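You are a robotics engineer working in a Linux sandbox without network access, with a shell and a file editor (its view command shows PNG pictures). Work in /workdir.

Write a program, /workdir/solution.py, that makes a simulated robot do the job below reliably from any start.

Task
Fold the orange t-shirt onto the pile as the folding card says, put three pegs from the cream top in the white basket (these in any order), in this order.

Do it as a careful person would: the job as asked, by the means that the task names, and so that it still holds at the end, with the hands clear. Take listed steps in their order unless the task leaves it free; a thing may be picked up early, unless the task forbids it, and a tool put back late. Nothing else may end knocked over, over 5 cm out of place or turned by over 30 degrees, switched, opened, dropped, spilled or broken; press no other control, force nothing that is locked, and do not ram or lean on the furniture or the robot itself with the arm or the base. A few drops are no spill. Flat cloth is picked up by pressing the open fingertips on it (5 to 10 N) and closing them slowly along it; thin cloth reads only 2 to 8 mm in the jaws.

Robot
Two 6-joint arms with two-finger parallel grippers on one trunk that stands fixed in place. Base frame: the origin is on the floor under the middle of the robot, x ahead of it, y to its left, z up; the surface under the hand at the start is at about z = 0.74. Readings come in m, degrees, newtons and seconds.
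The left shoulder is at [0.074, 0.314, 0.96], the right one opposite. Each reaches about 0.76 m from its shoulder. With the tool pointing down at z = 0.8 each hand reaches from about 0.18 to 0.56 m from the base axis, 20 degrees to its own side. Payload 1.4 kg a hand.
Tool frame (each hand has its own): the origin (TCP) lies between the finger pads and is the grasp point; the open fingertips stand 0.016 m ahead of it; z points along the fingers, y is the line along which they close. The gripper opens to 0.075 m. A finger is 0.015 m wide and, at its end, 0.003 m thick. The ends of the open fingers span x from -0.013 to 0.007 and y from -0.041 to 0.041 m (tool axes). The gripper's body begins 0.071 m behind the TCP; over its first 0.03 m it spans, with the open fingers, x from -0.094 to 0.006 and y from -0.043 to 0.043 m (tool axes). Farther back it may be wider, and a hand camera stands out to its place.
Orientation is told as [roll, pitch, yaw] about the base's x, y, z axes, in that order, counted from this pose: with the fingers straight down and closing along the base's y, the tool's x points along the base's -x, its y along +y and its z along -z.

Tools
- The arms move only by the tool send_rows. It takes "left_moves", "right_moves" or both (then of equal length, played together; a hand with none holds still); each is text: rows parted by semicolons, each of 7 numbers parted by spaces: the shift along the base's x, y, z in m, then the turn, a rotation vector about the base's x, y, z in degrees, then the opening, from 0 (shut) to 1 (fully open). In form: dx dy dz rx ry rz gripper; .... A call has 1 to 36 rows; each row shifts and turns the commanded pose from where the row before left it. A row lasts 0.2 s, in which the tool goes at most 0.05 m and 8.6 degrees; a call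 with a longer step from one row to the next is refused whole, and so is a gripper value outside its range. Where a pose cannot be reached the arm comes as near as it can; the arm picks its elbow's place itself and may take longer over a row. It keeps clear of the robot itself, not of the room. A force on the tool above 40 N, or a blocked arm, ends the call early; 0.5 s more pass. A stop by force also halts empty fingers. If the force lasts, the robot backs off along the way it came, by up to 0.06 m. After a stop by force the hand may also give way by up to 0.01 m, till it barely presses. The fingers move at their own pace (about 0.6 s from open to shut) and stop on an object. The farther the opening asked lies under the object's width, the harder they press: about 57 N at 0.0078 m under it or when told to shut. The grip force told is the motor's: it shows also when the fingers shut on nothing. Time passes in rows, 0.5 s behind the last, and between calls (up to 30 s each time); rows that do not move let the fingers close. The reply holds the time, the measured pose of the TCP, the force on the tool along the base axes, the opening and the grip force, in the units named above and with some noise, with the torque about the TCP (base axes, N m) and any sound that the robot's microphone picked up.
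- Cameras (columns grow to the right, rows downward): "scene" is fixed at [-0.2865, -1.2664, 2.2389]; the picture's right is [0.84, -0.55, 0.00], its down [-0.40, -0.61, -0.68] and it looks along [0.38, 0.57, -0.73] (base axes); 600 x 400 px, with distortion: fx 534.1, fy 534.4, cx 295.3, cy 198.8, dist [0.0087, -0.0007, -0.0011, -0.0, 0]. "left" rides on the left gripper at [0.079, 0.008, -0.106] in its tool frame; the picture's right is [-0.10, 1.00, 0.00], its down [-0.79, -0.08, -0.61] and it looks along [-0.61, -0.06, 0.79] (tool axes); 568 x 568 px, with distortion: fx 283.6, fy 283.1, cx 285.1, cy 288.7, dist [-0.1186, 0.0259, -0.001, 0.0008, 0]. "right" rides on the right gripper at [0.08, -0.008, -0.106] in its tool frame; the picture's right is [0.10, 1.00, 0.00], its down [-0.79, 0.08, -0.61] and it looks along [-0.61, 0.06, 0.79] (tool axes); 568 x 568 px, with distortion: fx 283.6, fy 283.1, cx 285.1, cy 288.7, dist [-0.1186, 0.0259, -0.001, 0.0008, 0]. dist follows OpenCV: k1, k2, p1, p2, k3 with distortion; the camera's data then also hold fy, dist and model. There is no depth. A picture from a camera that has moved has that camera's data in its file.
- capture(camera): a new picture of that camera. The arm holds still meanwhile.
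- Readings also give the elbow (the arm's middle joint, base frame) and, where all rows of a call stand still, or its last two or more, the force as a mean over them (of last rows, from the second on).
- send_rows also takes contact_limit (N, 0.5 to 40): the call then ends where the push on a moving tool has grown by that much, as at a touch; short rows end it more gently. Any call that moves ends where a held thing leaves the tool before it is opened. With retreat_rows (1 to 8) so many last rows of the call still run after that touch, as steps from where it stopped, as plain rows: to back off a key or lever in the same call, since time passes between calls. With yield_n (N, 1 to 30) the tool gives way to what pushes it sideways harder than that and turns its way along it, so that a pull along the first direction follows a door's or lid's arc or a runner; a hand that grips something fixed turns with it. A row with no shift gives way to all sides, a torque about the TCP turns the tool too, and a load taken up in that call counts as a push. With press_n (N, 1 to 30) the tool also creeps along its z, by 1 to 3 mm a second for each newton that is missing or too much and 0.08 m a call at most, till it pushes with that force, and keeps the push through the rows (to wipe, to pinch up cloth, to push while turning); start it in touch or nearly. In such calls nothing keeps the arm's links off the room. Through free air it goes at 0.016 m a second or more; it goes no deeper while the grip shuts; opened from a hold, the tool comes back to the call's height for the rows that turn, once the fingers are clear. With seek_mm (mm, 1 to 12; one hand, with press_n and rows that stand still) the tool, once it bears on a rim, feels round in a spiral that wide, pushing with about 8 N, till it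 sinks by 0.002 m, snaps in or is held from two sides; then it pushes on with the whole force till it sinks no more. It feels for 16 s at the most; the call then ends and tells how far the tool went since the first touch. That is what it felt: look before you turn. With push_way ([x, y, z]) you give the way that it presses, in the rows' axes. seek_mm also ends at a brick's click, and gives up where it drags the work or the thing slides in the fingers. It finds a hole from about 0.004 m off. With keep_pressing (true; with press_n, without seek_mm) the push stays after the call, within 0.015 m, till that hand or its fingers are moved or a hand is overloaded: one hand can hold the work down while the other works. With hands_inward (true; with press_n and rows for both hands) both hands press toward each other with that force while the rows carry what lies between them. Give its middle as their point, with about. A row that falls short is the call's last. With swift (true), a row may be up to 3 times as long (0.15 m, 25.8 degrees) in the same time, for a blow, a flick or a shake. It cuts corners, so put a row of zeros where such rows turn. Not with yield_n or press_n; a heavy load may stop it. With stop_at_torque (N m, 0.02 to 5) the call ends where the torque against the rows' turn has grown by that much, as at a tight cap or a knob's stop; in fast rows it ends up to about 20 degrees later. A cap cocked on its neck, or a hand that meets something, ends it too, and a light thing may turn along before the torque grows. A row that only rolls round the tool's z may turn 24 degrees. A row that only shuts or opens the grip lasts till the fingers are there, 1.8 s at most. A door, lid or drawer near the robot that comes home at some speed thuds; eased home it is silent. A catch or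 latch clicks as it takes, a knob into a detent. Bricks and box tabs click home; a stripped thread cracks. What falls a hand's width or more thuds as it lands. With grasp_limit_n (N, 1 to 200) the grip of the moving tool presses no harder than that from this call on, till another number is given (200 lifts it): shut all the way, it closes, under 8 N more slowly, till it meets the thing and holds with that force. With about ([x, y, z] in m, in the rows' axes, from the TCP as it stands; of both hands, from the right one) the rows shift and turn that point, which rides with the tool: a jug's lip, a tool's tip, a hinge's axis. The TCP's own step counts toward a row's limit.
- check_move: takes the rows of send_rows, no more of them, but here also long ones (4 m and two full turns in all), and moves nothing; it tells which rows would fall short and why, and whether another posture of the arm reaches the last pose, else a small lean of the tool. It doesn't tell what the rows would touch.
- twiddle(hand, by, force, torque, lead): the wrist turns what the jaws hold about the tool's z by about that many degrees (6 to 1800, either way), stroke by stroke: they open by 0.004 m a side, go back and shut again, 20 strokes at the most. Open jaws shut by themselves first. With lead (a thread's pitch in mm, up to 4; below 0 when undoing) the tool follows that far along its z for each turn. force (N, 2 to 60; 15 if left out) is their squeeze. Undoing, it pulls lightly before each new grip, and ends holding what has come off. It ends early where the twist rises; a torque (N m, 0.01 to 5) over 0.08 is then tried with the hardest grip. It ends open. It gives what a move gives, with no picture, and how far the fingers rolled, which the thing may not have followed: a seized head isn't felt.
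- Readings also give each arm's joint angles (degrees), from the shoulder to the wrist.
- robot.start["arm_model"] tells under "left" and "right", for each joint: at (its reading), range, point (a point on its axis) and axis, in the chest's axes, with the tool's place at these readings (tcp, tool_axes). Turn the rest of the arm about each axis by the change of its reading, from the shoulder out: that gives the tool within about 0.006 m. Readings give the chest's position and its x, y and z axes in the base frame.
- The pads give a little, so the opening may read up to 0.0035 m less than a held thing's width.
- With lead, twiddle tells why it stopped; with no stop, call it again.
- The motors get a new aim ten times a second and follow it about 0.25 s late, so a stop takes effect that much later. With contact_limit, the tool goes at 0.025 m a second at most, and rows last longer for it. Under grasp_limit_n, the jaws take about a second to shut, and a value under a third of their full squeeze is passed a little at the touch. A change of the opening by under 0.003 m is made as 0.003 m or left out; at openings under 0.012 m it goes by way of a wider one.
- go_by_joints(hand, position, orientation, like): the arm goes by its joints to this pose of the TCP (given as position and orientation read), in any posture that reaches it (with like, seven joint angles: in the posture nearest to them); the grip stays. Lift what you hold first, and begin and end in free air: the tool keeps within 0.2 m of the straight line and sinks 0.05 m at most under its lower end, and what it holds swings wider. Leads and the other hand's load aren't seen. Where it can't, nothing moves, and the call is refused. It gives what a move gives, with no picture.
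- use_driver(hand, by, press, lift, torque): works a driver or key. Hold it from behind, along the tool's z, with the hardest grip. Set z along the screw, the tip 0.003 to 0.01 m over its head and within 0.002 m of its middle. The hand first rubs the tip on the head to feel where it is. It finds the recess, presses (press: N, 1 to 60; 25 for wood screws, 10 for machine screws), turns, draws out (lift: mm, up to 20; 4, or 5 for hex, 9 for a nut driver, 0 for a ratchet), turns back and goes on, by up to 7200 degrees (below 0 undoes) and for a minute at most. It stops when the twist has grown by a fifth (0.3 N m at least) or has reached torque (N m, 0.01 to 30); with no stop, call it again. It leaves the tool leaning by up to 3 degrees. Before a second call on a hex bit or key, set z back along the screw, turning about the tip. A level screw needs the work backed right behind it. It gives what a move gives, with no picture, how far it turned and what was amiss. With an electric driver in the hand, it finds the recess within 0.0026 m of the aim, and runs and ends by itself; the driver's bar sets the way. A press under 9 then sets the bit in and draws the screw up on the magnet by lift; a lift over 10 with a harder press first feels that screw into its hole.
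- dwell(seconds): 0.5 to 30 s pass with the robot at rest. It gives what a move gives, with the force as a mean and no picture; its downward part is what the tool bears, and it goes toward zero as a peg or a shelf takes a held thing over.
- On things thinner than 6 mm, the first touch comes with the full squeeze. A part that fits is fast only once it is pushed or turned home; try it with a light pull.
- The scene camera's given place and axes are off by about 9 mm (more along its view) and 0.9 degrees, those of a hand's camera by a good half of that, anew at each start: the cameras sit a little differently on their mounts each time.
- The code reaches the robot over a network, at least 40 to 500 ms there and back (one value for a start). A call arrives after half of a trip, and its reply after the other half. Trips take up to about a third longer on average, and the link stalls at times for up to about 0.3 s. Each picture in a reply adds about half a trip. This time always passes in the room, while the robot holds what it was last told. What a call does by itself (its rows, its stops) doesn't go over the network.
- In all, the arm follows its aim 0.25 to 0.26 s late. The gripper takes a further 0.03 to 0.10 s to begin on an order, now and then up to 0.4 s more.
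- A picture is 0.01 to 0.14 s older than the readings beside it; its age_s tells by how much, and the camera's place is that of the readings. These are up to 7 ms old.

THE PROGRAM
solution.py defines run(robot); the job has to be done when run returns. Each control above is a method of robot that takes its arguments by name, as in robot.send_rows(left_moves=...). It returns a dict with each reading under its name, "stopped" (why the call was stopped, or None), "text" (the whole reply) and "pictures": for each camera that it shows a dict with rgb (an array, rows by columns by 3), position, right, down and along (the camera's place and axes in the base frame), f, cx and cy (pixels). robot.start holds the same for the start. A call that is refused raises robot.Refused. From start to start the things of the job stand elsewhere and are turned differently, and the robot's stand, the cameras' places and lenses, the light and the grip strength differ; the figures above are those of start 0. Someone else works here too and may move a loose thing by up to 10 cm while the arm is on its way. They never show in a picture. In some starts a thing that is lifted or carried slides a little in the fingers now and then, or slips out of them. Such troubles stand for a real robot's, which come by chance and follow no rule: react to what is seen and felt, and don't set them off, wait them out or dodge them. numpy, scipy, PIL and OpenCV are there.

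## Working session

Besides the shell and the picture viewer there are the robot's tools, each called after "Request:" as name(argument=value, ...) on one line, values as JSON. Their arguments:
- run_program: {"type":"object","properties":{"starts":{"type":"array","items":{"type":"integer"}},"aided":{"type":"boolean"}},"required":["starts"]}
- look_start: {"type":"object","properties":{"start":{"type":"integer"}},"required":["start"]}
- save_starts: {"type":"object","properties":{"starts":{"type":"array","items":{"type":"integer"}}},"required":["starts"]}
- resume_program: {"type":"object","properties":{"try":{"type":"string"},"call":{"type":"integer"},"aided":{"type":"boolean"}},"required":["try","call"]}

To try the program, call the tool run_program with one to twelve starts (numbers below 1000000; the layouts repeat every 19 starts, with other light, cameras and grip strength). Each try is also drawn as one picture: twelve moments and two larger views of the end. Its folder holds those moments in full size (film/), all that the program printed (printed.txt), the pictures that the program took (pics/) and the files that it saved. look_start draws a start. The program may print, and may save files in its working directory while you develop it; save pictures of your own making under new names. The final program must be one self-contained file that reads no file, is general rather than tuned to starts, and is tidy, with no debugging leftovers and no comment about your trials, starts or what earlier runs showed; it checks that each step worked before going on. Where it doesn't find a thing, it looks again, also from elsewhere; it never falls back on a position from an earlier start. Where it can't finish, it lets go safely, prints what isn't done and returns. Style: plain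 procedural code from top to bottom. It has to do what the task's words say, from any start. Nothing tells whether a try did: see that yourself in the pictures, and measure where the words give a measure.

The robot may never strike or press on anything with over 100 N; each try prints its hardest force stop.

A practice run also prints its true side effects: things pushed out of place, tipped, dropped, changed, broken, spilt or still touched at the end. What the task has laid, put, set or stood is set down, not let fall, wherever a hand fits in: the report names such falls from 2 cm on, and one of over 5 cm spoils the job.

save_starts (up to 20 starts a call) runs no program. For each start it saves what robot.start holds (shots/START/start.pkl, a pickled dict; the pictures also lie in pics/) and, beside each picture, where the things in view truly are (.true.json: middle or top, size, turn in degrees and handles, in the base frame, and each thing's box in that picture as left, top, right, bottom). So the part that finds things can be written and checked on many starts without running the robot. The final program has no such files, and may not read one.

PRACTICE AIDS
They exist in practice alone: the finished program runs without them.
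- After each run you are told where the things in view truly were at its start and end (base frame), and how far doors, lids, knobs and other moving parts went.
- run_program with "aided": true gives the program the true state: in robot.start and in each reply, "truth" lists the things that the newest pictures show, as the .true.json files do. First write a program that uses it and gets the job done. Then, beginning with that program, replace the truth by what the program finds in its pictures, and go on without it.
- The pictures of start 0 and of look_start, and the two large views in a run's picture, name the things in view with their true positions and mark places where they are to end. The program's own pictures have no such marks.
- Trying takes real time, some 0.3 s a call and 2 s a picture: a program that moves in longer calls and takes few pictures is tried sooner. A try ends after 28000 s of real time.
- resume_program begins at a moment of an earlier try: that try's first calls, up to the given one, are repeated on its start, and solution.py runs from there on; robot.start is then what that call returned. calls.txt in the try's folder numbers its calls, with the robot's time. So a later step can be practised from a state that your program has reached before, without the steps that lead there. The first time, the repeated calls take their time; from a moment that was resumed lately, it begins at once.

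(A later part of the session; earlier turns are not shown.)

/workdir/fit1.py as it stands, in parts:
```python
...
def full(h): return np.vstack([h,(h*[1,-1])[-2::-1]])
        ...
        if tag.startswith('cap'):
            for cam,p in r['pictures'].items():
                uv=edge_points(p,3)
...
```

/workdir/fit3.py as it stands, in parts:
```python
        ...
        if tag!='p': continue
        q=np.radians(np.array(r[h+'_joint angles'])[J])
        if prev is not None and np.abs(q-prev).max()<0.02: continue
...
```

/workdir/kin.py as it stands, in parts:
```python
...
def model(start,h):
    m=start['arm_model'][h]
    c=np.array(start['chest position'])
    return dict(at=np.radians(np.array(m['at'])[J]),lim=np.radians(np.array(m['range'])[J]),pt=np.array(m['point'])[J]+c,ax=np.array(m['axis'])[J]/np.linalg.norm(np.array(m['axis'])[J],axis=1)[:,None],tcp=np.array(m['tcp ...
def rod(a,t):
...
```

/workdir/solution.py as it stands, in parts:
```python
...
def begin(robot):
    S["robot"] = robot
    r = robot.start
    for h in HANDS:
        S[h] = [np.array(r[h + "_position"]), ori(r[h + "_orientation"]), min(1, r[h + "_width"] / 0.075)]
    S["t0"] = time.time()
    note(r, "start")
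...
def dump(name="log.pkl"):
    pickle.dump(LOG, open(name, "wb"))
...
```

```bash
cd /workdir
cat > core.py <<'EOF'
import cv2
import numpy as np
from scipy.spatial.transform import Rotation

HANDS = ("left", "right")
SIDE = {"left": 1.0, "right": -1.0}
TABLE = 0.74
CLOTH = TABLE + 0.002
TIP = 0.016
FULL_OPEN = 0.075
DOWN = np.diag([-1.0, 1.0, -1.0])
UP = np.array([0.0, 0.0, 1.0])
JOINTS = [0, 1, 3, 4, 5, 6]
SQUARE_ARM = np.radians([0, 0, 90, 90, 90, 0])

# Half the outline of the flat t-shirt: u from the hem to the collar, v from its middle line.
HALF_OUTLINE = np.array([[0.0, 0.1665], [0.261, 0.1651], [0.2446, 0.2013], [0.3407, 0.2561], [0.3974, 0.1521],
                         [0.4312, 0.066], [0.4423, 0.0527], [0.4308, 0.032], [0.4266, 0.0]])
OUTLINE = np.vstack([HALF_OUTLINE, (HALF_OUTLINE * [1, -1])[-2::-1]])


class Trouble(Exception):
    """A step could not be done."""


# ---------------------------------------------------------------- geometry

def turn(vector):
    return cv2.Rodrigues(np.asarray(vector, float))[0]


def turn_vector(matrix):
    return Rotation.from_matrix(matrix).as_rotvec()


def unit(vector):
    return np.asarray(vector, float) / max(np.linalg.norm(vector), 1e-9)


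def heading(angle):
    return np.array([np.cos(angle), np.sin(angle)])


def bearing(vector):
    return np.arctan2(vector[1], vector[0])


def wrap(angle, period=2 * np.pi):
    return (angle + period / 2) % period - period / 2


def at(xy, z):
    return np.array([xy[0], xy[1], z])


def to_world(frame, points):
    """frame is (x, y, angle) on the table."""
    c, s = heading(frame[2])
    return np.asarray(points, float) @ np.array([[c, s], [-s, c]]) + frame[:2]


def to_frame(frame, points):
    c, s = heading(frame[2])
    return (np.asarray(points, float)[..., :2] - frame[:2]) @ np.array([[c, -s], [s, c]])


def tool_axes(yaw, lean=0.0, roll=0.0):
    """Fingers down, turned by yaw, their tips swung ahead by lean and to the left by roll."""
    return turn([0, 0, yaw]) @ turn([roll, 0, 0]) @ turn([0, -lean, 0]) @ DOWN


# ---------------------------------------------------------------- the arms

def forward(arm, q):
    """TCP, tool axes, and the joints' points and axes at the joint angles q."""
    axes, shift, points, directions = np.eye(3), np.zeros(3), [], []
    for point, axis, angle in zip(arm["points"], arm["axes"], q - arm["at"]):
        points.append(axes @ point + shift)
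        directions.append(axes @ axis)
        axes = axes @ turn(axis * angle)
        shift = points[-1] - axes @ point
    return axes @ arm["tcp"] + shift, axes @ arm["tool"], np.array(points), np.array(directions)


def inverse(arm, tip, axes):
    """Joint readings that truly put the fingertips there, and how much room they leave (below 0: out of reach)."""
    tcp, tool, points, directions = arm["square"]
    wrist0 = at(points[5], points[4][2])
    wrist = tip - TIP * axes[:, 2] - axes @ tool.T @ (tcp - wrist0)
    swing = bearing(wrist - points[0])
    m = turn([0, 0, -swing]) @ axes @ tool.T
    pitch, side, roll = np.arctan2(m[0, 2], m[2, 2]), -np.arcsin(np.clip(m[1, 2], -1, 1)), np.arctan2(m[1, 0], m[1, 1])
    link = points[3][2] - wrist0[2]
    out = np.linalg.norm((wrist - points[0])[:2]) + link * np.sin(pitch) - (points[1][0] - points[0][0])
    rise = wrist[2] + link * np.cos(pitch) - points[1][2]
    upper, fore = points[2] - points[1], points[3] - points[2]
    a, b, span = np.linalg.norm(upper), np.linalg.norm(fore), np.hypot(out, rise)
    bend = np.arccos(np.clip((span ** 2 - a * a - b * b) / (2 * a * b), -1, 1))
    shoulder = np.arctan2(out, rise) - np.arctan2(b * np.sin(bend), a + b * np.cos(bend))
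    elbow = bend - np.arctan2(fore[0], fore[2])
    change = np.array([swing * directions[0][2], shoulder, elbow, pitch - shoulder - elbow,
                       side * directions[4][0], roll * directions[5][2]])
    q = SQUARE_ARM + change - arm["offsets"]
    room = min(np.min(q - arm["range"][:, 0]), np.min(arm["range"][:, 1] - q), 5 * (a + b - span))
    return q, room


def make_arm(start, hand):
    model, chest = start["arm_model"][hand], np.array(start["chest position"])
    arm = {"at": np.radians(model["at"])[JOINTS], "range": np.radians(model["range"])[JOINTS],
           "points": np.array(model["point"])[JOINTS] + chest,
           "axes": np.array([unit(model["axis"][j]) for j in JOINTS]), "tcp": np.array(model["tcp"]) + chest,
           "tool": Rotation.from_matrix(np.array(model["tool_axes"]).T).as_matrix(),
           "offsets": np.zeros(6), "mount": np.zeros(6),
           "grip": min(1.0, start[hand + "_width"] / FULL_OPEN)}
    arm["square"] = forward(arm, SQUARE_ARM)
    arm["base"] = arm["points"][0][:2]
    arm["command"] = read_pose(start, hand)
    return arm


def read_pose(reply, hand):
    axes = Rotation.from_euler("xyz", reply[hand + "_orientation"], degrees=True).as_matrix() @ DOWN
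    return np.array(reply[hand + "_position"]), axes


def read_joints(reply, hand):
    return np.radians(reply[hand + "_joint angles"])[JOINTS]


def true_pose(job, hand):
    """Where the fingertips and the tool's axes truly are."""
    arm = job[hand]
    tcp, axes = forward(arm, read_joints(job["reply"], hand) + arm["offsets"])[:2]
    return tcp + TIP * axes[:, 2], axes


def reaches(job, hand, tip, axes, margin=0.04):
    return inverse(job[hand], tip, axes)[1] > margin


def command_for(arm, tip, axes):
    return forward(arm, inverse(arm, tip, axes)[0])[:2]


def row_text(rows):
    return "; ".join(" ".join(f"{value:.5f}" for value in row) for row in rows)


def play(job, paths, **options):
    """Sends, for each hand, one row for each (fingertips, axes, opening) of its path; long steps are split."""
    commands = {hand: [job[hand]["command"] + (job[hand]["grip"],)]
                + [command_for(job[hand], tip, axes) + (grip,) for tip, axes, grip in path]
                for hand, path in paths.items()}
    rows = {hand: [] for hand in paths}
    for i in range(len(next(iter(paths.values())))):
        steps = {hand: np.r_[c[i + 1][0] - c[i][0], np.degrees(turn_vector(c[i + 1][1] @ c[i][1].T))]
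                 for hand, c in commands.items()}
        parts = int(max(max(np.linalg.norm(s[:3]) / 0.049, np.linalg.norm(s[3:]) / 8.5) for s in steps.values())) + 1
        for hand, step in steps.items():
            grips = np.linspace(commands[hand][i][2], commands[hand][i + 1][2], parts + 1)[1:]
            rows[hand] += [np.r_[step / parts, np.clip(grip, 0, 1)] for grip in grips]
    whole = True
    for first in range(0, len(next(iter(rows.values()))), 36):
        reply = job["robot"].send_rows(**{hand + "_moves": row_text(rows[hand][first:first + 36]) for hand in rows},
                                       **options)
        job["reply"] = reply
        whole = not reply["stopped"] and "approached as far" not in reply["text"]
        if not whole:
            break
    for hand, path in paths.items():
        arm = job[hand]
        arm["command"], arm["grip"], arm["goal"] = commands[hand][-1][:2], path[-1][2], path[-1][:2]
        if not whole:
            arm["command"], arm["goal"] = read_pose(reply, hand), true_pose(job, hand)
    return whole


def between(first, second, share):
    return (first[0] + share * (second[0] - first[0]),
            turn(share * turn_vector(second[1] @ first[1].T)) @ first[1], first[2] + share * (second[2] - first[2]))


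def lay_out(job, legs):
    """legs is a list of (speed in m a row, {hand: (fingertips, axes, opening)}); None keeps what was before."""
    hands = [hand for hand in HANDS if any(hand in goals for _, goals in legs)]
    now = {hand: job[hand]["goal"] + (job[hand]["grip"],) for hand in hands}
    paths = {hand: [] for hand in hands}
    for speed, goals in legs:
        then = {hand: tuple(old if new is None else new for old, new in zip(now[hand], goals.get(hand, now[hand])))
                for hand in hands}
        count = 1 + int(max(max(np.linalg.norm(then[hand][0] - now[hand][0]) / speed,
                                np.linalg.norm(turn_vector(then[hand][1] @ now[hand][1].T)) / 0.14) for hand in hands))
        for hand in hands:
            paths[hand] += [between(now[hand], then[hand], (i + 1) / count) for i in range(count)]
        now = then
    return paths


def move(job, *legs, **options):
    return play(job, lay_out(job, legs), **options)


# ---------------------------------------------------------------- the cameras

def as_view(job, name, picture):
    view = dict(picture, name=name)
    view["given"] = (np.array(picture["position"], float),
                     Rotation.from_matrix(np.array([picture["right"], picture["down"], picture["along"]]).T).as_matrix())
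    if name in HANDS:
        tcp, axes = read_pose(job["reply"], name)
        view["q"] = read_joints(job["reply"], name)
        view["on_tool"] = (axes.T @ (view["given"][0] - tcp), axes.T @ view["given"][1])
    view["wobble"] = np.zeros(3)
    place_camera(job, view)
    return view


def place_camera(job, view):
    """Sets the view's true place and axes from the calibration."""
    if view["name"] in HANDS:
        arm = job[view["name"]]
        tcp, tool, points, directions = forward(arm, view["q"] + arm["offsets"])
        view["place"] = tcp + tool @ (view["on_tool"][0] + arm["mount"][3:])
        view["axes"] = turn(view["wobble"]) @ tool @ turn(arm["mount"][:3]) @ view["on_tool"][1]
        view["chain"] = (tool, points, directions)
    else:
        view["place"] = view["given"][0] + job["scene_mount"][3:]
        view["axes"] = turn(job["scene_mount"][:3]) @ view["given"][1]


def look(job, name):
    return as_view(job, name, job["robot"].capture(camera=name)["pictures"][name])


def project(view, points):
    local = (np.asarray(points, float) - view["place"]) @ view["axes"]
    depth = np.maximum(local[..., 2], 1e-3)
    x, y = local[..., 0] / depth, local[..., 1] / depth
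    k1, k2, p1, p2, k3 = view.get("dist", np.zeros(5))
    r2 = np.minimum(x * x + y * y, 4.0)
    radial = 1 + r2 * (k1 + r2 * (k2 + r2 * k3))
    pixels = np.stack([view["f"] * (x * radial + 2 * p1 * x * y + p2 * (r2 + 2 * x * x)) + view["cx"],
                       view.get("fy", view["f"]) * (y * radial + p1 * (r2 + 2 * y * y) + 2 * p2 * x * y) + view["cy"]], -1)
    pixels[(local[..., 2] < 0.01) | (r2 >= 4.0)] = -1000
    return pixels


def sight_lines(view, pixels):
    """Directions of these pixels in the camera's own axes."""
    matrix = np.array([[view["f"], 0, view["cx"]], [0, view.get("fy", view["f"]), view["cy"]], [0, 0, 1]])
    flat = cv2.undistortPointsIter(np.asarray(pixels, float).reshape(-1, 1, 2), matrix,
                                   np.array(view.get("dist", np.zeros(5)), float), None, None, (3, 20, 1e-6))[:, 0]
    return np.c_[flat, np.ones(len(flat))]


def on_level(view, lines, z):
    rays = lines @ view["axes"].T
    return view["place"] + rays * ((z - view["place"][2]) / np.minimum(rays[:, 2], -0.02))[:, None]


def grid(frame, u_range, v_range, cell):
    u, v = np.meshgrid(np.arange(*u_range, cell), np.arange(*v_range, cell), indexing="ij")
    return to_world(frame, np.stack([u, v], -1))


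def sample(view, image, points, z):
    """What the image shows at these table points, taken to lie at the height z; 0 outside the picture."""
    pixels = project(view, np.dstack([points, np.full(points.shape[:2], z)])).astype(np.float32)
    return cv2.remap(image, pixels[..., 0], pixels[..., 1], cv2.INTER_LINEAR)


def smooth(view):
    if "smooth" not in view:
        view["smooth"] = cv2.GaussianBlur(view["rgb"].astype(np.float32), (0, 0), 0.7)
    return view["smooth"]


def orange_mask(view):
    r, g, b = np.moveaxis(smooth(view), -1, 0)
    mask = (r - b > 0.40 * (r + b + 12)) & (g > 0.45 * r) & (g < 0.95 * r) & (r > 45)
    return cv2.morphologyEx(mask.astype(np.uint8), cv2.MORPH_OPEN, np.ones((3, 3), np.uint8))


def bare_mask(view):
    """Light, nearly grey pixels: the table top and the like, but not the robot's dark parts."""
    r, g, b = np.moveaxis(smooth(view), -1, 0)
    return ((np.abs(r - b) < 0.3 * (r + b)) & (g > 0.55 * np.percentile(g[::4, ::4], 85))).astype(np.uint8)


def orange_edges(view, step=3):
    """Sight lines to the places where orange cloth borders on the light table, and to points just outside them."""
    mask, image = orange_mask(view), smooth(view)
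    contours = [c[::step, 0] for c in cv2.findContours(mask, cv2.RETR_LIST, cv2.CHAIN_APPROX_NONE)[0] if len(c) > 40]
    pixels = np.vstack(contours + [np.zeros((0, 2), int)])
    pixels = pixels[np.all((pixels > 6) & (pixels < np.array(mask.shape[::-1]) - 7), axis=1)]
    if len(pixels) == 0:
        return np.zeros((0, 3)), np.zeros((0, 3))
    soft = cv2.GaussianBlur(mask.astype(np.float32), (0, 0), 1.5)
    outward = -np.stack([cv2.Sobel(soft, cv2.CV_32F, *d)[pixels[:, 1], pixels[:, 0]] for d in ((1, 0), (0, 1))], 1)
    outward /= np.linalg.norm(outward, axis=1)[:, None] + 1e-9
    across = (pixels[:, None] + outward[:, None] * np.arange(-4, 5.1, 0.5)[None, :, None]).astype(np.float32)
    profile = cv2.remap(image, across[..., 0], across[..., 1], cv2.INTER_LINEAR)
    inside, outside = profile[:, :2].mean(1), profile[:, -2:].mean(1)
    clear = (outside[:, 1] > 0.75 * inside[:, 1]) & (outside[:, 2] > inside[:, 2] + 25)
    blue = (profile[..., 2] - inside[:, 2:]) / np.maximum(outside[:, 2:] - inside[:, 2:], 1)
    edge = pixels + outward * (0.5 * np.clip(1 - blue, 0, 1).sum(1) - 4.25)[:, None]
    along = outward[:, ::-1] * [1, -1]
    return sight_lines(view, edge)[clear], sight_lines(view, edge + along)[clear]


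def edges_on_table(view, z=CLOTH):
    """The cloth's edge as points at the height z, with their outward normals."""
    if "edges" not in view:
        view["edges"] = orange_edges(view)
    points, beside = (on_level(view, lines, z) for lines in view["edges"])
    along = (beside - points)[:, :2]
    return points, along[:, ::-1] * [1, -1] / (np.linalg.norm(along, axis=1)[:, None] + 1e-9)


def match_outline(frame, outline, points, normals):
    """For each edge point: its distance outside the nearest side that faces its way, that side's normal, and the gap."""
    corners = to_world(frame, outline)
    sides = np.roll(corners, -1, 0) - corners
    lengths = np.linalg.norm(sides, axis=1)
    facing = sides[:, ::-1] * [-1, 1] / lengths[:, None]
    offset = points[:, None, :2] - corners
    share = np.clip((offset * sides).sum(-1) / lengths ** 2, 0, 1)
    gap = np.linalg.norm(offset - share[..., None] * sides, axis=-1) + (normals @ facing.T < 0.75)
    side, each = gap.argmin(1), np.arange(len(points))
    return (offset[each, side] * facing[side]).sum(1), facing[side], gap[each, side]


def find_shirt(views):
    """The flat shirt's frame, roughly, and the share of it that was seen."""
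    cell, origin = 0.008, np.array([-0.1, -1.1, 0.0])
    points = grid(origin, (0, 1.3), (0, 2.1), cell)
    votes = sum(sample(view, orange_mask(view).astype(np.float32) - bare_mask(view), points, CLOTH) for view in views)
    votes = np.clip(votes, -1, 1)
    middle, best = np.array([0.23, 0.0]), (-np.inf, None)
    for angle in np.radians(np.arange(0, 360, 5)):
        shape = np.zeros((85, 85), np.float32)
        corners = to_world(np.array([0, 0, angle]), OUTLINE - middle) / cell + 42
        cv2.fillPoly(shape, [np.round(corners[:, ::-1]).astype(np.int32)], 1.0)
        rim = cv2.dilate(shape, np.ones((7, 7), np.uint8)) - shape
        score = cv2.matchTemplate(votes, shape - rim, cv2.TM_CCORR) / (shape.sum() + rim.sum())
        i, j = np.unravel_index(score.argmax(), score.shape)
        if score[i, j] > best[0]:
            centre = origin[:2] + (np.array([i, j]) + 42) * cell
            best = (score[i, j], np.r_[centre - middle[0] * heading(angle), angle])
    return best[1], best[0]


def calibrate(job, views, shirt):
    """Fits the shirt's frame, the joints' offsets and the cameras' mounts so that all views show the shirt's outline.

    Returns the frame and, for each view, how many edge points agree with it.
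    """
    arm_spread = np.r_[np.radians([1.0, 2.5, 2.5, 3.0, 3.0, 2.0]), [0.009] * 3, [0.003] * 3]
    spread = np.r_[0.05, 0.05, 0.1, [0.016] * 3, [0.012] * 3, arm_spread, arm_spread, [0.005] * 3 * len(views)]
    first = {"left": 9, "right": 21}
    x = np.zeros(len(spread))
    for scale in (0.06, 0.06, 0.04, 0.03, 0.02, 0.015, 0.01, 0.007, 0.005, 0.003, 0.002, 0.002, 0.0015, 0.0015):
        normal, pull, agreeing = np.diag(spread ** -2.0), -x / spread ** 2, []
        frame = shirt + x[:3]
        for k, view in enumerate(views):
            place_camera(job, view)
            points, normals = edges_on_table(view)
            error, facing, gap = match_outline(frame, OUTLINE, points, normals)
            rays = points - view["place"]
            distance = np.linalg.norm(rays, axis=1)
            pixel = distance ** 2 / -rays[:, 2] / view["f"]
            push = np.c_[facing, -(facing * rays[:, :2]).sum(1) / rays[:, 2]]
            slope = np.zeros((len(points), len(x)))
            lever = points[:, :2] - frame[:2]
            slope[:, :3] = -np.c_[facing, lever[:, 0] * facing[:, 1] - lever[:, 1] * facing[:, 0]]
            swing = np.cross(rays, push)
            if view["name"] in HANDS:
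                tool, pivots, directions = view["chain"]
                by_joint = (np.cross(points[:, None] - pivots, push[:, None]) * directions).sum(-1)
                slope[:, first[view["name"]]:first[view["name"]] + 12] = np.c_[by_joint, swing @ tool, push @ tool]
                slope[:, 33 + 3 * k:36 + 3 * k] = swing
            else:
                slope[:, 3:9] = np.c_[swing, push]
            near = scale + 0.7 * pixel
            weight = 1 / (1 + (gap / near) ** 2) ** 2 / (3 * pixel + 2 * scale) ** 2
            normal += slope.T @ (slope * weight[:, None])
            pull -= slope.T @ (error * weight)
            agreeing.append(int((gap < near).sum()))
        x += np.linalg.solve(normal, pull)
        job["scene_mount"] = x[3:9].copy()
        for hand, i in first.items():
            job[hand]["offsets"], job[hand]["mount"] = x[i:i + 6].copy(), x[i + 6:i + 12].copy()
        for k, view in enumerate(views):
            view["wobble"] = x[33 + 3 * k:36 + 3 * k].copy()
    for view in views:
        place_camera(job, view)
    return shirt + x[:3], agreeing


def begin(robot):
    job = {"robot": robot, "reply": robot.start, "scene_mount": np.zeros(6)}
    for hand in HANDS:
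        job[hand] = make_arm(robot.start, hand)
        job[hand]["goal"] = true_pose(job, hand)
    return job
EOF
cat > t1.py <<'EOF'
from core import *
import pickle,time,json,types
np.set_printoptions(precision=1,suppress=True,linewidth=200)
def truth_frame(T):
    c=np.array(T['own_corners'])[:,:2]; o=(c[0]+c[1])/2; u=(c[2]+c[3])/2-o
    v=(c[0]-c[1])+(c[3]-c[2]); u2=np.array([v[1],-v[0]]); u=u2*np.sign(u2@u)
    return np.r_[o,bearing(u)]
if __name__=='__main__':
  for s in range(19):
    st=pickle.load(open(f'shots/{s}/start.pkl','rb')); job=begin(types.SimpleNamespace(start=st))
    T=[t for t in json.load(open(f'shots/{s}/pics/000_scene.true.json'))['things'] if t['name']=='orange t-shirt'][0]
    t=time.time();f,sc=find_shirt([as_view(job,'scene',st['pictures']['scene'])]); d=f-truth_frame(T)
    e=[np.degrees(inverse(job[h],*true_pose(job,h))[0]-read_joints(st,h)) for h in HANDS]
    print(s,d[:2]*1000,round(np.degrees(wrap(d[2]))),round(sc,2),round(time.time()-t,2),np.abs(e).max().round(2),end=' | ')
  for run in ['004_start0','004_start38','004_start3','004_start22']:
    L=pickle.load(open(f'runs/{run}/log.pkl','rb')); job=begin(types.SimpleNamespace(start=L[0][1]))
    T=[t for t in L[0][1]['truth'] if t['name']=='orange t-shirt'][0]
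    V=[]
    for tag,r,c in L:
        if 't' in r: job['reply']=r
        if tag.startswith('cap'): V+=[as_view(job,n,p) for n,p in r['pictures'].items()]
    f,sc=find_shirt(V[:1])
    for sel in (range(len(V)),[0,1,4,7,9,12,15,18,20]):
        W=[dict(V[i],wobble=np.zeros(3)) for i in sel]; job['scene_mount']=np.zeros(6)
        for h in HANDS: job[h]['offsets']=np.zeros(6);job[h]['mount']=np.zeros(6)
        t=time.time();g,n=calibrate(job,W,f); d=g-truth_frame(T)
        print('\n',run,d[:2]*1000,np.degrees(wrap(d[2])).round(2),n,round(time.time()-t,2))
        for h in HANDS: print('  ',np.degrees(job[h]['offsets']),np.degrees(job[h]['mount'][:3]),job[h]['mount'][3:]*1000,end='')
EOF
python3 t1.py
```

```text
0 [-3.5 12.5] 0 0.44 0.23 0.02 | 1 [  3.1 -15. ] 0 0.81 0.21 0.01 | 2 [20.5 28. ] 2 0.91 0.21 0.02 | 3 [-10.5  -6. ] -1 0.79 0.2 0.01 | 4 [-127.   170.9] -90 0.38 0.19 0.04 | 5 [12.5 35.1] -2 0.91 0.15 0.03 | 6 [13.5 -2. ] -3 0.55 0.15 0.01 | 7 [-3.6 10. ] 1 0.66 0.15 0.02 | 8 [28.5 18. ] -2 0.41 0.2 0.01 | 9 [-25.   15.1] 3 0.8 0.21 0.02 | 10 [10.5 -5. ] -2 0.78 0.18 0.02 | 11 [-40.5  -0.6] -2 0.53 0.15 0.01 | 12 [11.5  6.5] -1 0.53 0.14 0.01 | 13 [-19.1  -7.5] 2 0.72 0.14 0.02 | 14 [ 8.9 39.5] -2 0.89 0.16 0.01 | 15 [-19.5 -12.9] 4 0.7 0.21 0.01 | 16 [-12.   15.1] 1 0.48 0.24 0.02 | 17 [37.  -9.6] -1 0.48 0.19 0.01 | 18 [-8.5 -0.4] -1 0.46 0.19 0.01 | 
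 004_start0 [ 7.6 16. ] 2.81 [32, 232, 12, 13, 20, 242, 216, 298, 255, 158, 275, 241, 333, 202, 252, 328, 299, 337, 292, 254, 210, 93, 334] 1.62
   [-0.4  0.8  0.7  3.3  4.2  0.4] [-0.3  0.4  0.1] [-1.7 -1.7  3. ]   [ 3.  -0.8  2.1 -4.4  0.8  1. ] [-0.4 -0.5 -0.4] [2.7 7.6 6.2]
 004_start0 [ 8.5 14.5] 3.12 [30, 241, 17, 317, 159, 331, 329, 266, 213] 0.52
   [-0.5  1.4  0.5  3.5  4.3  0.7] [0.4 0.1 0.1] [-0.7 -2.2  1.4]   [ 3.  -0.8  2.4 -4.5  0.5  0.5] [-0.4 -0.5 -0.3] [2.5 5.4 4.8]
 004_start38 [-117.8 -157.3] -31.94 [8, 8, 2, 1, 4, 22, 17, 4, 17, 5, 32, 6, 26, 3, 32, 26, 29, 35, 22, 30, 3, 32, 25] 1.73
   [-0.7  1.6 -0.8 -0.7  1.7 -0.1] [0.1 0.1 0. ] [-0.2 -0.5  1. ]   [ 0.5 -2.8  0.4 -1.7  0.4  0.2] [ 0.1  0.1 -0. ] [1.8 0.7 0.3]
 004_start38 [-122.1 -203.4] -32.05 [9, 4, 30, 28, 8, 26, 36, 24, 3] 0.51
   [-0.3  0.7 -0.5 -1.1  3.3 -1.1] [-0.  -0.1  0.1] [-0.6 -0.1  0.2]   [ 0.6 -1.6  0.4 -1.1  1.4  0.6] [ 0.1 -0.1  0. ] [ 0.9 -0.  -0.4]
 004_start3 [ 4.1 -1.2] -0.32 [124, 303, 196, 252, 385, 292, 267, 300, 252, 172, 160, 320, 255, 197, 205, 261, 247, 245, 234, 256, 156, 202, 235] 1.53
   [ 0.7 -0.9  0.7 -1.3  2.   1.5] [ 0.1 -0.3  0. ] [ 6.3 -1.3 -4.9]   [ 0.5  0.4 -0.6  0.2  1.1 -0.1] [-0.1 -0.7  0.1] [ 1.7 -0.9  1.8]
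 004_start3 [10.  -5.8] -0.99 [119, 297, 384, 300, 171, 248, 261, 269, 137] 0.56
   [ 1.1 -0.4 -0.5 -0.7  2.1  1. ] [ 0.2 -0.1 -0. ] [ 4.  -0.1 -1.5]   [-0.  -0.7  1.5 -1.3  1.1 -0. ] [ 0.  -0.4  0. ] [-0.3 -0.1  0.3]
 004_start22 [ 7.5 -2.6] -0.75 [63, 309, 184, 244, 356, 283, 273, 296, 202, 202, 134, 315, 253, 195, 206, 265, 263, 230, 220, 249, 175, 178, 244] 1.67
   [ 0.9 -0.8  0.8 -1.4  1.9  1.9] [-0.  -0.6  0. ] [ 1.7 -1.9 -5.1]   [ 0.2  0.9 -0.8  0.1  0.9 -0.4] [-0.5 -0.3  0.1] [-1.1 -2.6  2.9]
 004_start22 [13.  -5.3] -1.41 [63, 303, 372, 298, 203, 250, 255, 227, 176] 0.55
   [ 1.2 -0.4 -0.3 -0.9  1.8  1.2] [ 0.1 -0.4 -0.1] [ 0.8  0.3 -2.2]   [-0.3  0.2  0.7 -1.1  0.8 -0.3] [-0.1 -0.1  0. ] [-3.  -0.4  1. ]
```

```bash
cd /workdir; cat > t2.py <<'EOF'
from t1 import *
ims=[]
for run in ['004_start0','004_start38']:
    L=pickle.load(open(f'runs/{run}/log.pkl','rb')); job=begin(types.SimpleNamespace(start=L[0][1]))
    v=as_view(job,'scene',L[2][1]['pictures']['scene']); print(v['position'],v['f'],v['rgb'].shape)
    im=v['rgb'].copy(); P,n=edges_on_table(v)
    m=np.dstack([orange_mask(v)*255,bare_mask(v)*120,bare_mask(v)*120])
    for u in project(v,P): cv2.circle(m,(int(u[0]),int(u[1])),0,(255,255,255))
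    ims.append(np.hstack([im,m])); print(len(P))
cv2.imwrite('v/a.png',np.vstack(ims)[:,:,::-1])
EOF
python3 t2.py
```

```text
[-0.3 -1.3  2.2] 534.1 (400, 600, 3)
201
[-0.  -0.8  1.7] 373.8 (400, 600, 3)
228
```

View /workdir/v/a.png

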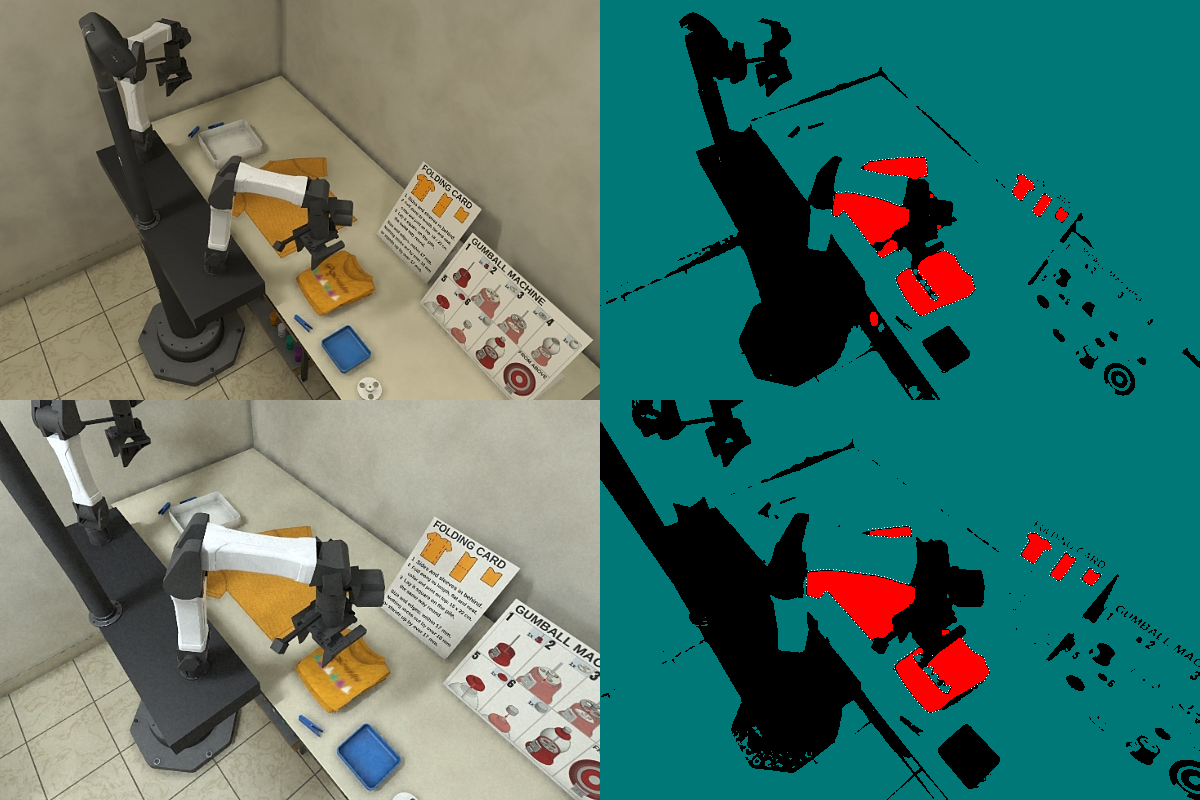

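```bash
cd /workdir; python3 - <<'EOF'
s=open('core.py').read()
old=s[s.index("    x = np.zeros(len(spread))\n"):s.index("        normal, pull, agreeing")]
new='''    x = np.concatenate([np.zeros(3), job["scene_mount"]] + [job[hand][key] for hand in HANDS for key in ("offsets", "mount")]
                       + [view["wobble"] for view in views])
    for scale in (40, 40, 30, 30, 20, 20, 14, 10, 7, 5, 3.5, 2.5, 2, 1.5, 1.5):
'''
s=s.replace(old,new)
s=s.replace('''            near = scale + 0.7 * pixel
            weight = 1 / (1 + (gap / near) ** 2) ** 2 / (3 * pixel + 2 * scale) ** 2
''','''            near = pixel * (scale if view["name"] in HANDS else max(0.3 * scale, 1.0))
            weight = (distance < 2.5) / (1 + (gap / near) ** 2) ** 2 / (2 * pixel + 1.5 * near) ** 2
''')
s=s.replace('''def begin(robot):''','''def within_reach(job, hand, tip, axes, most_lean=0.6):
    """The pose leaned away from the arm's base as far as needed, and then drawn in if that is not enough."""
    outward = at(unit(tip[:2] - job[hand]["base"]), 0)
    for back in np.arange(0, 0.3, 0.02):
        for lean in np.arange(0, most_lean + 1e-6, 0.04):
            pose = tip - back * outward, turn(lean * np.cross(outward, UP)) @ axes
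            if reaches(job, hand, *pose, margin=0.07):
                return pose
    raise Trouble("a place is out of the arm's reach")


def visit(job, poses, grip=1.0):
    """Takes the hands to (fingertips, yaw, lean) and returns their pictures."""
    move(job, (0.045, {hand: within_reach(job, hand, np.array(tip), tool_axes(yaw, lean)) + (grip,)
                       for hand, (tip, yaw, lean) in poses.items()}), (0.045, {}))
    return [look(job, hand) for hand in poses]


def survey(job):
    """Finds the flat shirt and calibrates arms and cameras on it."""
    views = visit(job, {"left": ([0.30, 0.12, 1.02], -0.4, 0.25), "right": ([0.30, -0.27, 1.02], 0.3, 0.25)})
    shirt, seen = find_shirt(views)
    shirt, agreeing = calibrate(job, views, shirt)
    x, y = to_world(shirt, [0.23, 0.0])
    for dx, dy, z, yaw, lean in ((-0.10, 0.36, 0.98, 1.2, 0.2), (0.0, 0.2, 0.87, 1.0, 0.2), (-0.13, 0.15, 0.86, 0.0, 0.0),
                                 (-0.12, 0.16, 0.93, -0.5, 0.0)):
        views += visit(job, {hand: ([x + dx, y + SIDE[hand] * dy, z], -SIDE[hand] * yaw, lean) for hand in HANDS})
        if len(views) == 4:
            views.append(look(job, "scene"))
    shirt, agreeing = calibrate(job, views, shirt)
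    return shirt, agreeing, views


def begin(robot):''')
open('core.py','w').write(s)
EOF
cat > dev.py <<'EOF'


# ================================================================ development only
import os, pickle, time, sys, traceback
np.set_printoptions(precision=4, suppress=True, linewidth=200)
LOG, T0, JOB = [], time.time(), {}
def say(*a):
    with open("say.txt", "a") as f: print(*a, file=f)
class Spy:
    def __init__(self, robot):
        self.robot, self.start, self.n, self.refused = robot, robot.start, 0, robot.Refused
        self.Refused = robot.Refused
        LOG.append(("start", {}, robot.start))
    def __getattr__(self, name):
        def call(**kw):
            r = getattr(self.robot, name)(**kw); self.n += 1
            LOG.append((name, kw, r))
            if "t" in r:
                extra = [l for l in r["text"].split("\n") if any(w in l for w in ("reach", "sound", "heard", "itself", "left the", "slid"))]
                say(f"  #{self.n} {name} {[k for k in kw if 'moves' not in k]} t={r['t']} wall={time.time()-T0:.0f} stop={r['stopped']}", *[f"| {h[0]} {r[h+'_position']} F{r[h+'_force']} w{r[h+'_width']} {r[h+'_gripper_force']}" for h in HANDS if h + "_moves" in kw], *extra)
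            return r
        return call
def variant():
    try:
        table = pickle.load(open("/workdir/variants.pkl", "rb"))
    except Exception:
        table = VARIANTS
    return table.get(round(float(LOG[0][2]["pictures"]["scene"]["f"]) + float(LOG[0][2]["pictures"]["scene"]["cx"]), 1), 0)
def truth(name):
    for _, _, r in LOG[::-1]:
        for t in r.get("truth", []):
            if t["name"] == name and "centre" in t: return t
def truth_frame(T):
    c = np.array(T['own_corners'])[:, :2]; o = (c[0] + c[1]) / 2; u = (c[2] + c[3]) / 2 - o
    v = (c[0] - c[1]) + (c[3] - c[2]); u2 = np.array([v[1], -v[0]]); u = u2 * np.sign(u2 @ u)
    return np.r_[o, bearing(u)]
SHOTS = []
def snap(job, tag, *names):
    out = []
    for n in names:
        v = look(job, n); out.append(v)
        keep(tag, v)
    return out
def keep(tag, v):
    SHOTS.append((tag, {k: x for k, x in v.items() if k not in ("smooth", "edges")}))
def mark(job, tag, **extra):
    state = {k: v for k, v in job.items() if k not in ("robot", "reply")}
    pickle.dump((job["robot"].n, state, extra), open(f"mark_{tag}.pkl", "wb"))
    say("MARK", tag, "call", job["robot"].n)
_run = run
def run(robot):
    try:
        _run(Spy(robot))
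    except Exception:
        say(traceback.format_exc()); print(traceback.format_exc()[-300:])
    finally:
        pickle.dump(SHOTS, open("shots.pkl", "wb"))
        pickle.dump([(a, b, {k: v for k, v in c.items() if k != "pictures"}) for a, b, c in LOG], open("log.pkl", "wb"))
VARIANTS = {}
EOF
cat > e3.py <<'EOF'


def run(robot):
    job = begin(robot)
    say(os.getcwd(), sys.argv, os.path.exists("/workdir/core.py"), [k for k in os.environ])
    shirt, agreeing, views = survey(job)
    for v in views: keep("survey", v)
    d = shirt - truth_frame(truth("orange t-shirt"))
    say("RES err", (d[:2] * 1000).round(1), np.degrees(wrap(d[2])).round(2), agreeing)
    for h in HANDS: say("RES  ", np.degrees(job[h]['offsets']).round(1), np.degrees(job[h]['mount'][:3]).round(1), (job[h]['mount'][3:] * 1000).round(1))
    mark(job, "survey", shirt=shirt)
EOF
cat core.py e3.py dev.py > solution.py
```

```text
(no output)
```

Request:
run_program(starts=[38,2,7,9,11,14,4,8], aided=true)

```text
start 38: the program ran to its end; ended at 12 s after 16 calls; force stops 0; side effects: none; picture: runs/005_start38/film.png
truly, at the start (base frame, m): orange t-shirt middle [0.465, -0.079, 0.742], its own corners (two of the hem, then the upper outer ends) [[0.63, -0.312, 0.742], [0.297, -0.309, 0.742], [0.213, 0.038, 0.743], [0.718, 0.034, 0.743]], the middle of its top edge [0.466, 0.124, 0.742], 100% lying open; peg middle [0.22, -0.562, 0.746], turned -78.0 degrees; white basket top [0.424, 0.294, 0.744], turned -95.0 degrees; peg middle [0.338, 0.467, 0.746], turned -148.0 degrees; peg middle [0.436, 0.449, 0.746], turned 176.0 degrees; folded orange t-shirt middle [0.397, -0.503, 0.771], turned -92.0 degrees; folded orange t-shirt middle [0.395, -0.503,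 0.75], turned -95.0 degrees; white basket middle [0.424, 0.294, 0.765], turned -95.0 degrees; blue scrap tray middle [0.28, -0.71, 0.751], turned -90.0 degrees
truly, at the end (base frame, m): orange t-shirt middle [0.465, -0.079, 0.742], its own corners (two of the hem, then the upper outer ends) [[0.63, -0.312, 0.742], [0.297, -0.309, 0.742], [0.213, 0.038, 0.743], [0.718, 0.034, 0.743]], the middle of its top edge [0.466, 0.124, 0.742], 100% lying open; peg middle [0.22, -0.562, 0.746], turned -78.0 degrees; white basket top [0.424, 0.294, 0.744], turned -95.0 degrees; peg middle [0.338, 0.467, 0.746], turned -148.0 degrees; peg middle [0.436, 0.449, 0.746], turned 176.0 degrees; white basket middle [0.424, 0.294, 0.765], turned -95.0 degrees; folded orange t-shirt middle [0.397, -0.503, 0.771], turned -92.0 degrees; folded orange t-shirt middle [0.395, -0.503, 0.75], turned -95.0 degrees

start 2: the program ran to its end; ended at 16 s after 16 calls; force stops 0; side effects: none; picture: runs/005_start2/film.png
truly, at the start (base frame, m): orange t-shirt middle [0.465, -0.279, 0.742], its own corners (two of the hem, then the upper outer ends) [[0.622, -0.517, 0.742], [0.289, -0.503, 0.742], [0.218, -0.153, 0.743], [0.722, -0.175, 0.743]], the middle of its top edge [0.474, -0.076, 0.742], 100% lying open; peg middle [0.271, -0.639, 0.746], turned -20.0 degrees; white basket top [0.717, 0.04, 0.744], turned -107.0 degrees; peg middle [0.444, 0.275, 0.746], turned 43.0 degrees; peg middle [0.324, 0.097, 0.746], turned -136.0 degrees
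truly, at the end (base frame, m): orange t-shirt middle [0.465, -0.279, 0.742], its own corners (two of the hem, then the upper outer ends) [[0.622, -0.517, 0.742], [0.289, -0.503, 0.742], [0.218, -0.153, 0.743], [0.722, -0.175, 0.743]], the middle of its top edge [0.474, -0.076, 0.742], 100% lying open; peg middle [0.271, -0.639, 0.746], turned -20.0 degrees; white basket top [0.717, 0.04, 0.744], turned -107.0 degrees; peg middle [0.444, 0.275, 0.746], turned 43.0 degrees; peg middle [0.324, 0.097, 0.746], turned -136.0 degrees; folded orange t-shirt middle [0.476, -0.659, 0.771], turned -103.0 degrees; folded orange t-shirt middle [0.475, -0.657, 0.75], turned -106.0 degrees; white basket middle [0.717, 0.04, 0.765], turned -107.0 degrees

start 7: the program ran to its end; ended at 15 s after 16 calls; force stops 0; side effects: none; picture: runs/005_start7/film.png
truly, at the start (base frame, m): orange t-shirt middle [0.564, -0.191, 0.742], its own corners (two of the hem, then the upper outer ends) [[0.444, 0.068, 0.742], [0.771, 0.005, 0.742], [0.79, -0.352, 0.743], [0.294, -0.256, 0.743]], the middle of its top edge [0.525, -0.39, 0.742], 100% lying open; peg middle [0.373, -0.571, 0.746], turned 114.0 degrees; white basket top [0.552, 0.199, 0.744], turned -75.0 degrees; peg middle [0.348, 0.297, 0.746], turned -174.0 degrees; peg middle [0.34, 0.18, 0.746], turned 50.0 degrees; folded orange t-shirt middle [0.556, -0.583, 0.771], turned -80.0 degrees; white basket middle [0.552, 0.199, 0.765], turned -75.0 degrees; folded orange t-shirt middle [0.555, -0.574, 0.75], turned -82.0 degrees; blue scrap tray middle [0.38, -0.81, 0.751], turned -90.0 degrees
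truly, at the end (base frame, m): orange t-shirt middle [0.564, -0.191, 0.742], its own corners (two of the hem, then the upper outer ends) [[0.444, 0.068, 0.742], [0.771, 0.005, 0.742], [0.79, -0.352, 0.743], [0.294, -0.256, 0.743]], the middle of its top edge [0.525, -0.39, 0.742], 100% lying open; peg middle [0.373, -0.571, 0.746], turned 114.0 degrees; white basket top [0.552, 0.199, 0.744], turned -75.0 degrees; peg middle [0.348, 0.297, 0.746], turned -174.0 degrees; peg middle [0.34, 0.18, 0.746], turned 50.0 degrees; white basket middle [0.552, 0.199, 0.765], turned -75.0 degrees; folded orange t-shirt middle [0.556, -0.583, 0.771], turned -80.0 degrees; folded orange t-shirt middle [0.555, -0.574, 0.75], turned -82.0 degrees

start 9: the program ran to its end; ended at 14 s after 16 calls; force stops 0; side effects: none; picture: runs/005_start9/film.png
truly, at the start (base frame, m): orange t-shirt middle [0.464, -0.291, 0.742], its own corners (two of the hem, then the upper outer ends) [[0.332, -0.038, 0.742], [0.662, -0.086, 0.742], [0.697, -0.441, 0.743], [0.198, -0.369, 0.743]], the middle of its top edge [0.435, -0.492, 0.742], 100% lying open; peg middle [0.325, 0.187, 0.746], turned 14.0 degrees; white basket top [0.714, 0.191, 0.744], turned -161.0 degrees; peg middle [0.361, 0.283, 0.746], turned -129.0 degrees; peg middle [0.268, -0.806, 0.746], turned -33.0 degrees; folded orange t-shirt middle [0.431, -0.646, 0.771], turned -95.0 degrees; folded orange t-shirt middle [0.429, -0.647, 0.75], turned -98.0 degrees; blue scrap tray middle [0.28, -0.91, 0.751], turned -90.0 degrees
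truly, at the end (base frame, m): orange t-shirt middle [0.464, -0.291, 0.742], its own corners (two of the hem, then the upper outer ends) [[0.332, -0.038, 0.742], [0.662, -0.086, 0.742], [0.697, -0.441, 0.743], [0.198, -0.369, 0.743]], the middle of its top edge [0.435, -0.492, 0.742], 100% lying open; peg middle [0.325, 0.187, 0.746], turned 14.0 degrees; white basket top [0.714, 0.191, 0.744], turned -161.0 degrees; peg middle [0.361, 0.283, 0.746], turned -129.0 degrees; peg middle [0.268, -0.806, 0.746], turned -33.0 degrees; folded orange t-shirt middle [0.431, -0.646, 0.771], turned -95.0 degrees; folded orange t-shirt middle [0.429, -0.647, 0.75], turned -98.0 degrees

start 11: the program ran to its end; ended at 16 s after 16 calls; force stops 0; side effects: none; picture: runs/005_start11/film.png
truly, at the start (base frame, m): orange t-shirt middle [0.515, 0.071, 0.742], its own corners (two of the hem, then the upper outer ends) [[0.671, -0.168, 0.742], [0.338, -0.153, 0.742], [0.268, 0.198, 0.743], [0.773, 0.174, 0.743]], the middle of its top edge [0.525, 0.274, 0.742], 100% lying open; peg middle [0.447, 0.621, 0.746], turned -82.0 degrees; white basket top [0.514, 0.453, 0.744], turned -89.0 degrees; peg middle [0.529, -0.557, 0.746], turned -172.0 degrees; peg middle [0.279, 0.522, 0.746], turned -57.0 degrees; folded orange t-shirt middle [0.473, -0.306, 0.771], turned -101.0 degrees; folded orange t-shirt middle [0.471, -0.306, 0.75], turned -104.0 degrees; blue scrap tray middle [0.33, -0.56, 0.751], turned -90.0 degrees; new wheel middle [0.315, -0.695, 0.75], turned -90.0 degrees; folding card middle [0.753, -0.358, 0.881], turned -90.0 degrees; white basket middle [0.514, 0.453, 0.765], turned -89.0 degrees
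truly, at the end (base frame, m): orange t-shirt middle [0.515, 0.071, 0.742], its own corners (two of the hem, then the upper outer ends) [[0.671, -0.168, 0.742], [0.338, -0.153, 0.742], [0.268, 0.198, 0.743], [0.773, 0.174, 0.743]], the middle of its top edge [0.525, 0.274, 0.742], 100% lying open; peg middle [0.447, 0.621, 0.746], turned -82.0 degrees; peg middle [0.529, -0.557, 0.746], turned -172.0 degrees; peg middle [0.279, 0.522, 0.746], turned -57.0 degrees; folded orange t-shirt middle [0.473, -0.306, 0.771], turned -101.0 degrees; folded orange t-shirt middle [0.471, -0.306, 0.75], turned -104.0 degrees; white basket middle [0.514, 0.453, 0.765], turned -89.0 degrees

start 14: the program ran to its end; ended at 16 s after 16 calls; force stops 0; side effects: none; picture: runs/005_start14/film.png
truly, at the start (base frame, m): orange t-shirt middle [0.564, -0.179, 0.742], its own corners (two of the hem, then the upper outer ends) [[0.774, -0.372, 0.742], [0.448, -0.44, 0.742], [0.293, -0.118, 0.743], [0.787, -0.015, 0.743]], the middle of its top edge [0.522, 0.019, 0.742], 100% lying open; peg middle [0.351, -0.554, 0.746], turned 69.0 degrees; peg middle [0.375, 0.275, 0.746], turned -159.0 degrees; peg middle [0.361, 0.157, 0.746], turned -86.0 degrees; folded orange t-shirt middle [0.555, -0.605, 0.771], turned -76.0 degrees; folded orange t-shirt middle [0.554, -0.596, 0.75], turned -79.0 degrees; white basket middle [0.573, 0.258, 0.765], turned -124.0 degrees; blue scrap tray middle [0.38, -0.81, 0.751], turned -90.0 degrees
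truly, at the end (base frame, m): orange t-shirt middle [0.564, -0.179, 0.742], its own corners (two of the hem, then the upper outer ends) [[0.774, -0.372, 0.742], [0.448, -0.44, 0.742], [0.293, -0.118, 0.743], [0.787, -0.015, 0.743]], the middle of its top edge [0.522, 0.019, 0.742], 100% lying open; peg middle [0.351, -0.554, 0.746], turned 69.0 degrees; white basket top [0.573, 0.258, 0.744], turned -124.0 degrees; peg middle [0.375, 0.275, 0.746], turned -159.0 degrees; peg middle [0.361, 0.157, 0.746], turned -86.0 degrees; folded orange t-shirt middle [0.555, -0.605, 0.771], turned -76.0 degrees; folded orange t-shirt middle [0.554, -0.596, 0.75], turned -79.0 degrees; white basket middle [0.573, 0.258, 0.765], turned -124.0 degrees

start 4: the program ran to its end; ended at 12 s after 16 calls; force stops 0; side effects: none; picture: runs/005_start4/film.png
truly, at the start (base frame, m): orange t-shirt middle [0.466, 0.021, 0.742], its own corners (two of the hem, then the upper outer ends) [[0.588, -0.237, 0.742], [0.261, -0.177, 0.742], [0.239, 0.18, 0.743], [0.735, 0.088, 0.743]], the middle of its top edge [0.503, 0.22, 0.742], 100% lying open; peg middle [0.406, 0.571, 0.746], turned -41.0 degrees; white basket top [0.664, 0.392, 0.744], turned -13.0 degrees; peg middle [0.339, 0.445, 0.746], turned 64.0 degrees; peg middle [0.517, -0.586, 0.746], turned 110.0 degrees; white basket middle [0.664, 0.392, 0.765], turned -13.0 degrees; folded orange t-shirt middle [0.399, -0.384, 0.771], turned -90.0 degrees; folded orange t-shirt middle [0.397, -0.382, 0.75], turned -93.0 degrees
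truly, at the end (base frame, m): orange t-shirt middle [0.466, 0.021, 0.742], its own corners (two of the hem, then the upper outer ends) [[0.588, -0.237, 0.742], [0.261, -0.177, 0.742], [0.239, 0.18, 0.743], [0.735, 0.088, 0.743]], the middle of its top edge [0.503, 0.22, 0.742], 100% lying open; peg middle [0.406, 0.571, 0.746], turned -41.0 degrees; white basket top [0.664, 0.392, 0.744], turned -13.0 degrees; peg middle [0.339, 0.445, 0.746], turned 64.0 degrees; peg middle [0.517, -0.586, 0.746], turned 110.0 degrees; folded orange t-shirt middle [0.399, -0.384, 0.771], turned -90.0 degrees; folded orange t-shirt middle [0.397, -0.382, 0.75], turned -93.0 degrees; white basket middle [0.664, 0.392, 0.765], turned -13.0 degrees

start 8: the program ran to its end; ended at 19 s after 16 calls; force stops 0; side effects: none; picture: runs/005_start8/film.png
truly, at the start (base frame, m): orange t-shirt middle [0.465, 0.008, 0.742], its own corners (two of the hem, then the upper outer ends) [[0.289, 0.233, 0.742], [0.622, 0.247, 0.742], [0.722, -0.096, 0.743], [0.218, -0.117, 0.743]], the middle of its top edge [0.474, -0.194, 0.742], 100% lying open; peg middle [0.415, 0.588, 0.746], turned -40.0 degrees; white basket top [0.421, 0.401, 0.744], turned -86.0 degrees; peg middle [0.446, -0.617, 0.746], turned -135.0 degrees; peg middle [0.249, 0.39, 0.746], turned 150.0 degrees; folded orange t-shirt middle [0.38, -0.346, 0.771], turned -76.0 degrees; folded orange t-shirt middle [0.379, -0.337, 0.75], turned -78.0 degrees; white basket middle [0.421, 0.401, 0.765], turned -86.0 degrees; blue scrap tray middle [0.28, -0.61, 0.751], turned -90.0 degrees; folding card middle [0.7, -0.368, 0.881], turned -91.0 degrees; new wheel middle [0.265, -0.745, 0.75],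 turned -90.0 degrees
truly, at the end (base frame, m): orange t-shirt middle [0.465, 0.008, 0.742], its own corners (two of the hem, then the upper outer ends) [[0.289, 0.233, 0.742], [0.622, 0.247, 0.742], [0.722, -0.096, 0.743], [0.218, -0.117, 0.743]], the middle of its top edge [0.474, -0.194, 0.742], 100% lying open; peg middle [0.415, 0.588, 0.746], turned -40.0 degrees; white basket top [0.421, 0.401, 0.744], turned -86.0 degrees; peg middle [0.446, -0.617, 0.746], turned -135.0 degrees; peg middle [0.249, 0.39, 0.746], turned 150.0 degrees; folded orange t-shirt middle [0.38, -0.346, 0.771], turned -76.0 degrees; folded orange t-shirt middle [0.379, -0.337, 0.75], turned -78.0 degrees; white basket middle [0.421, 0.401, 0.765], turned -86.0 degrees; folding card middle [0.7, -0.368, 0.881], turned -91.0 degrees
```

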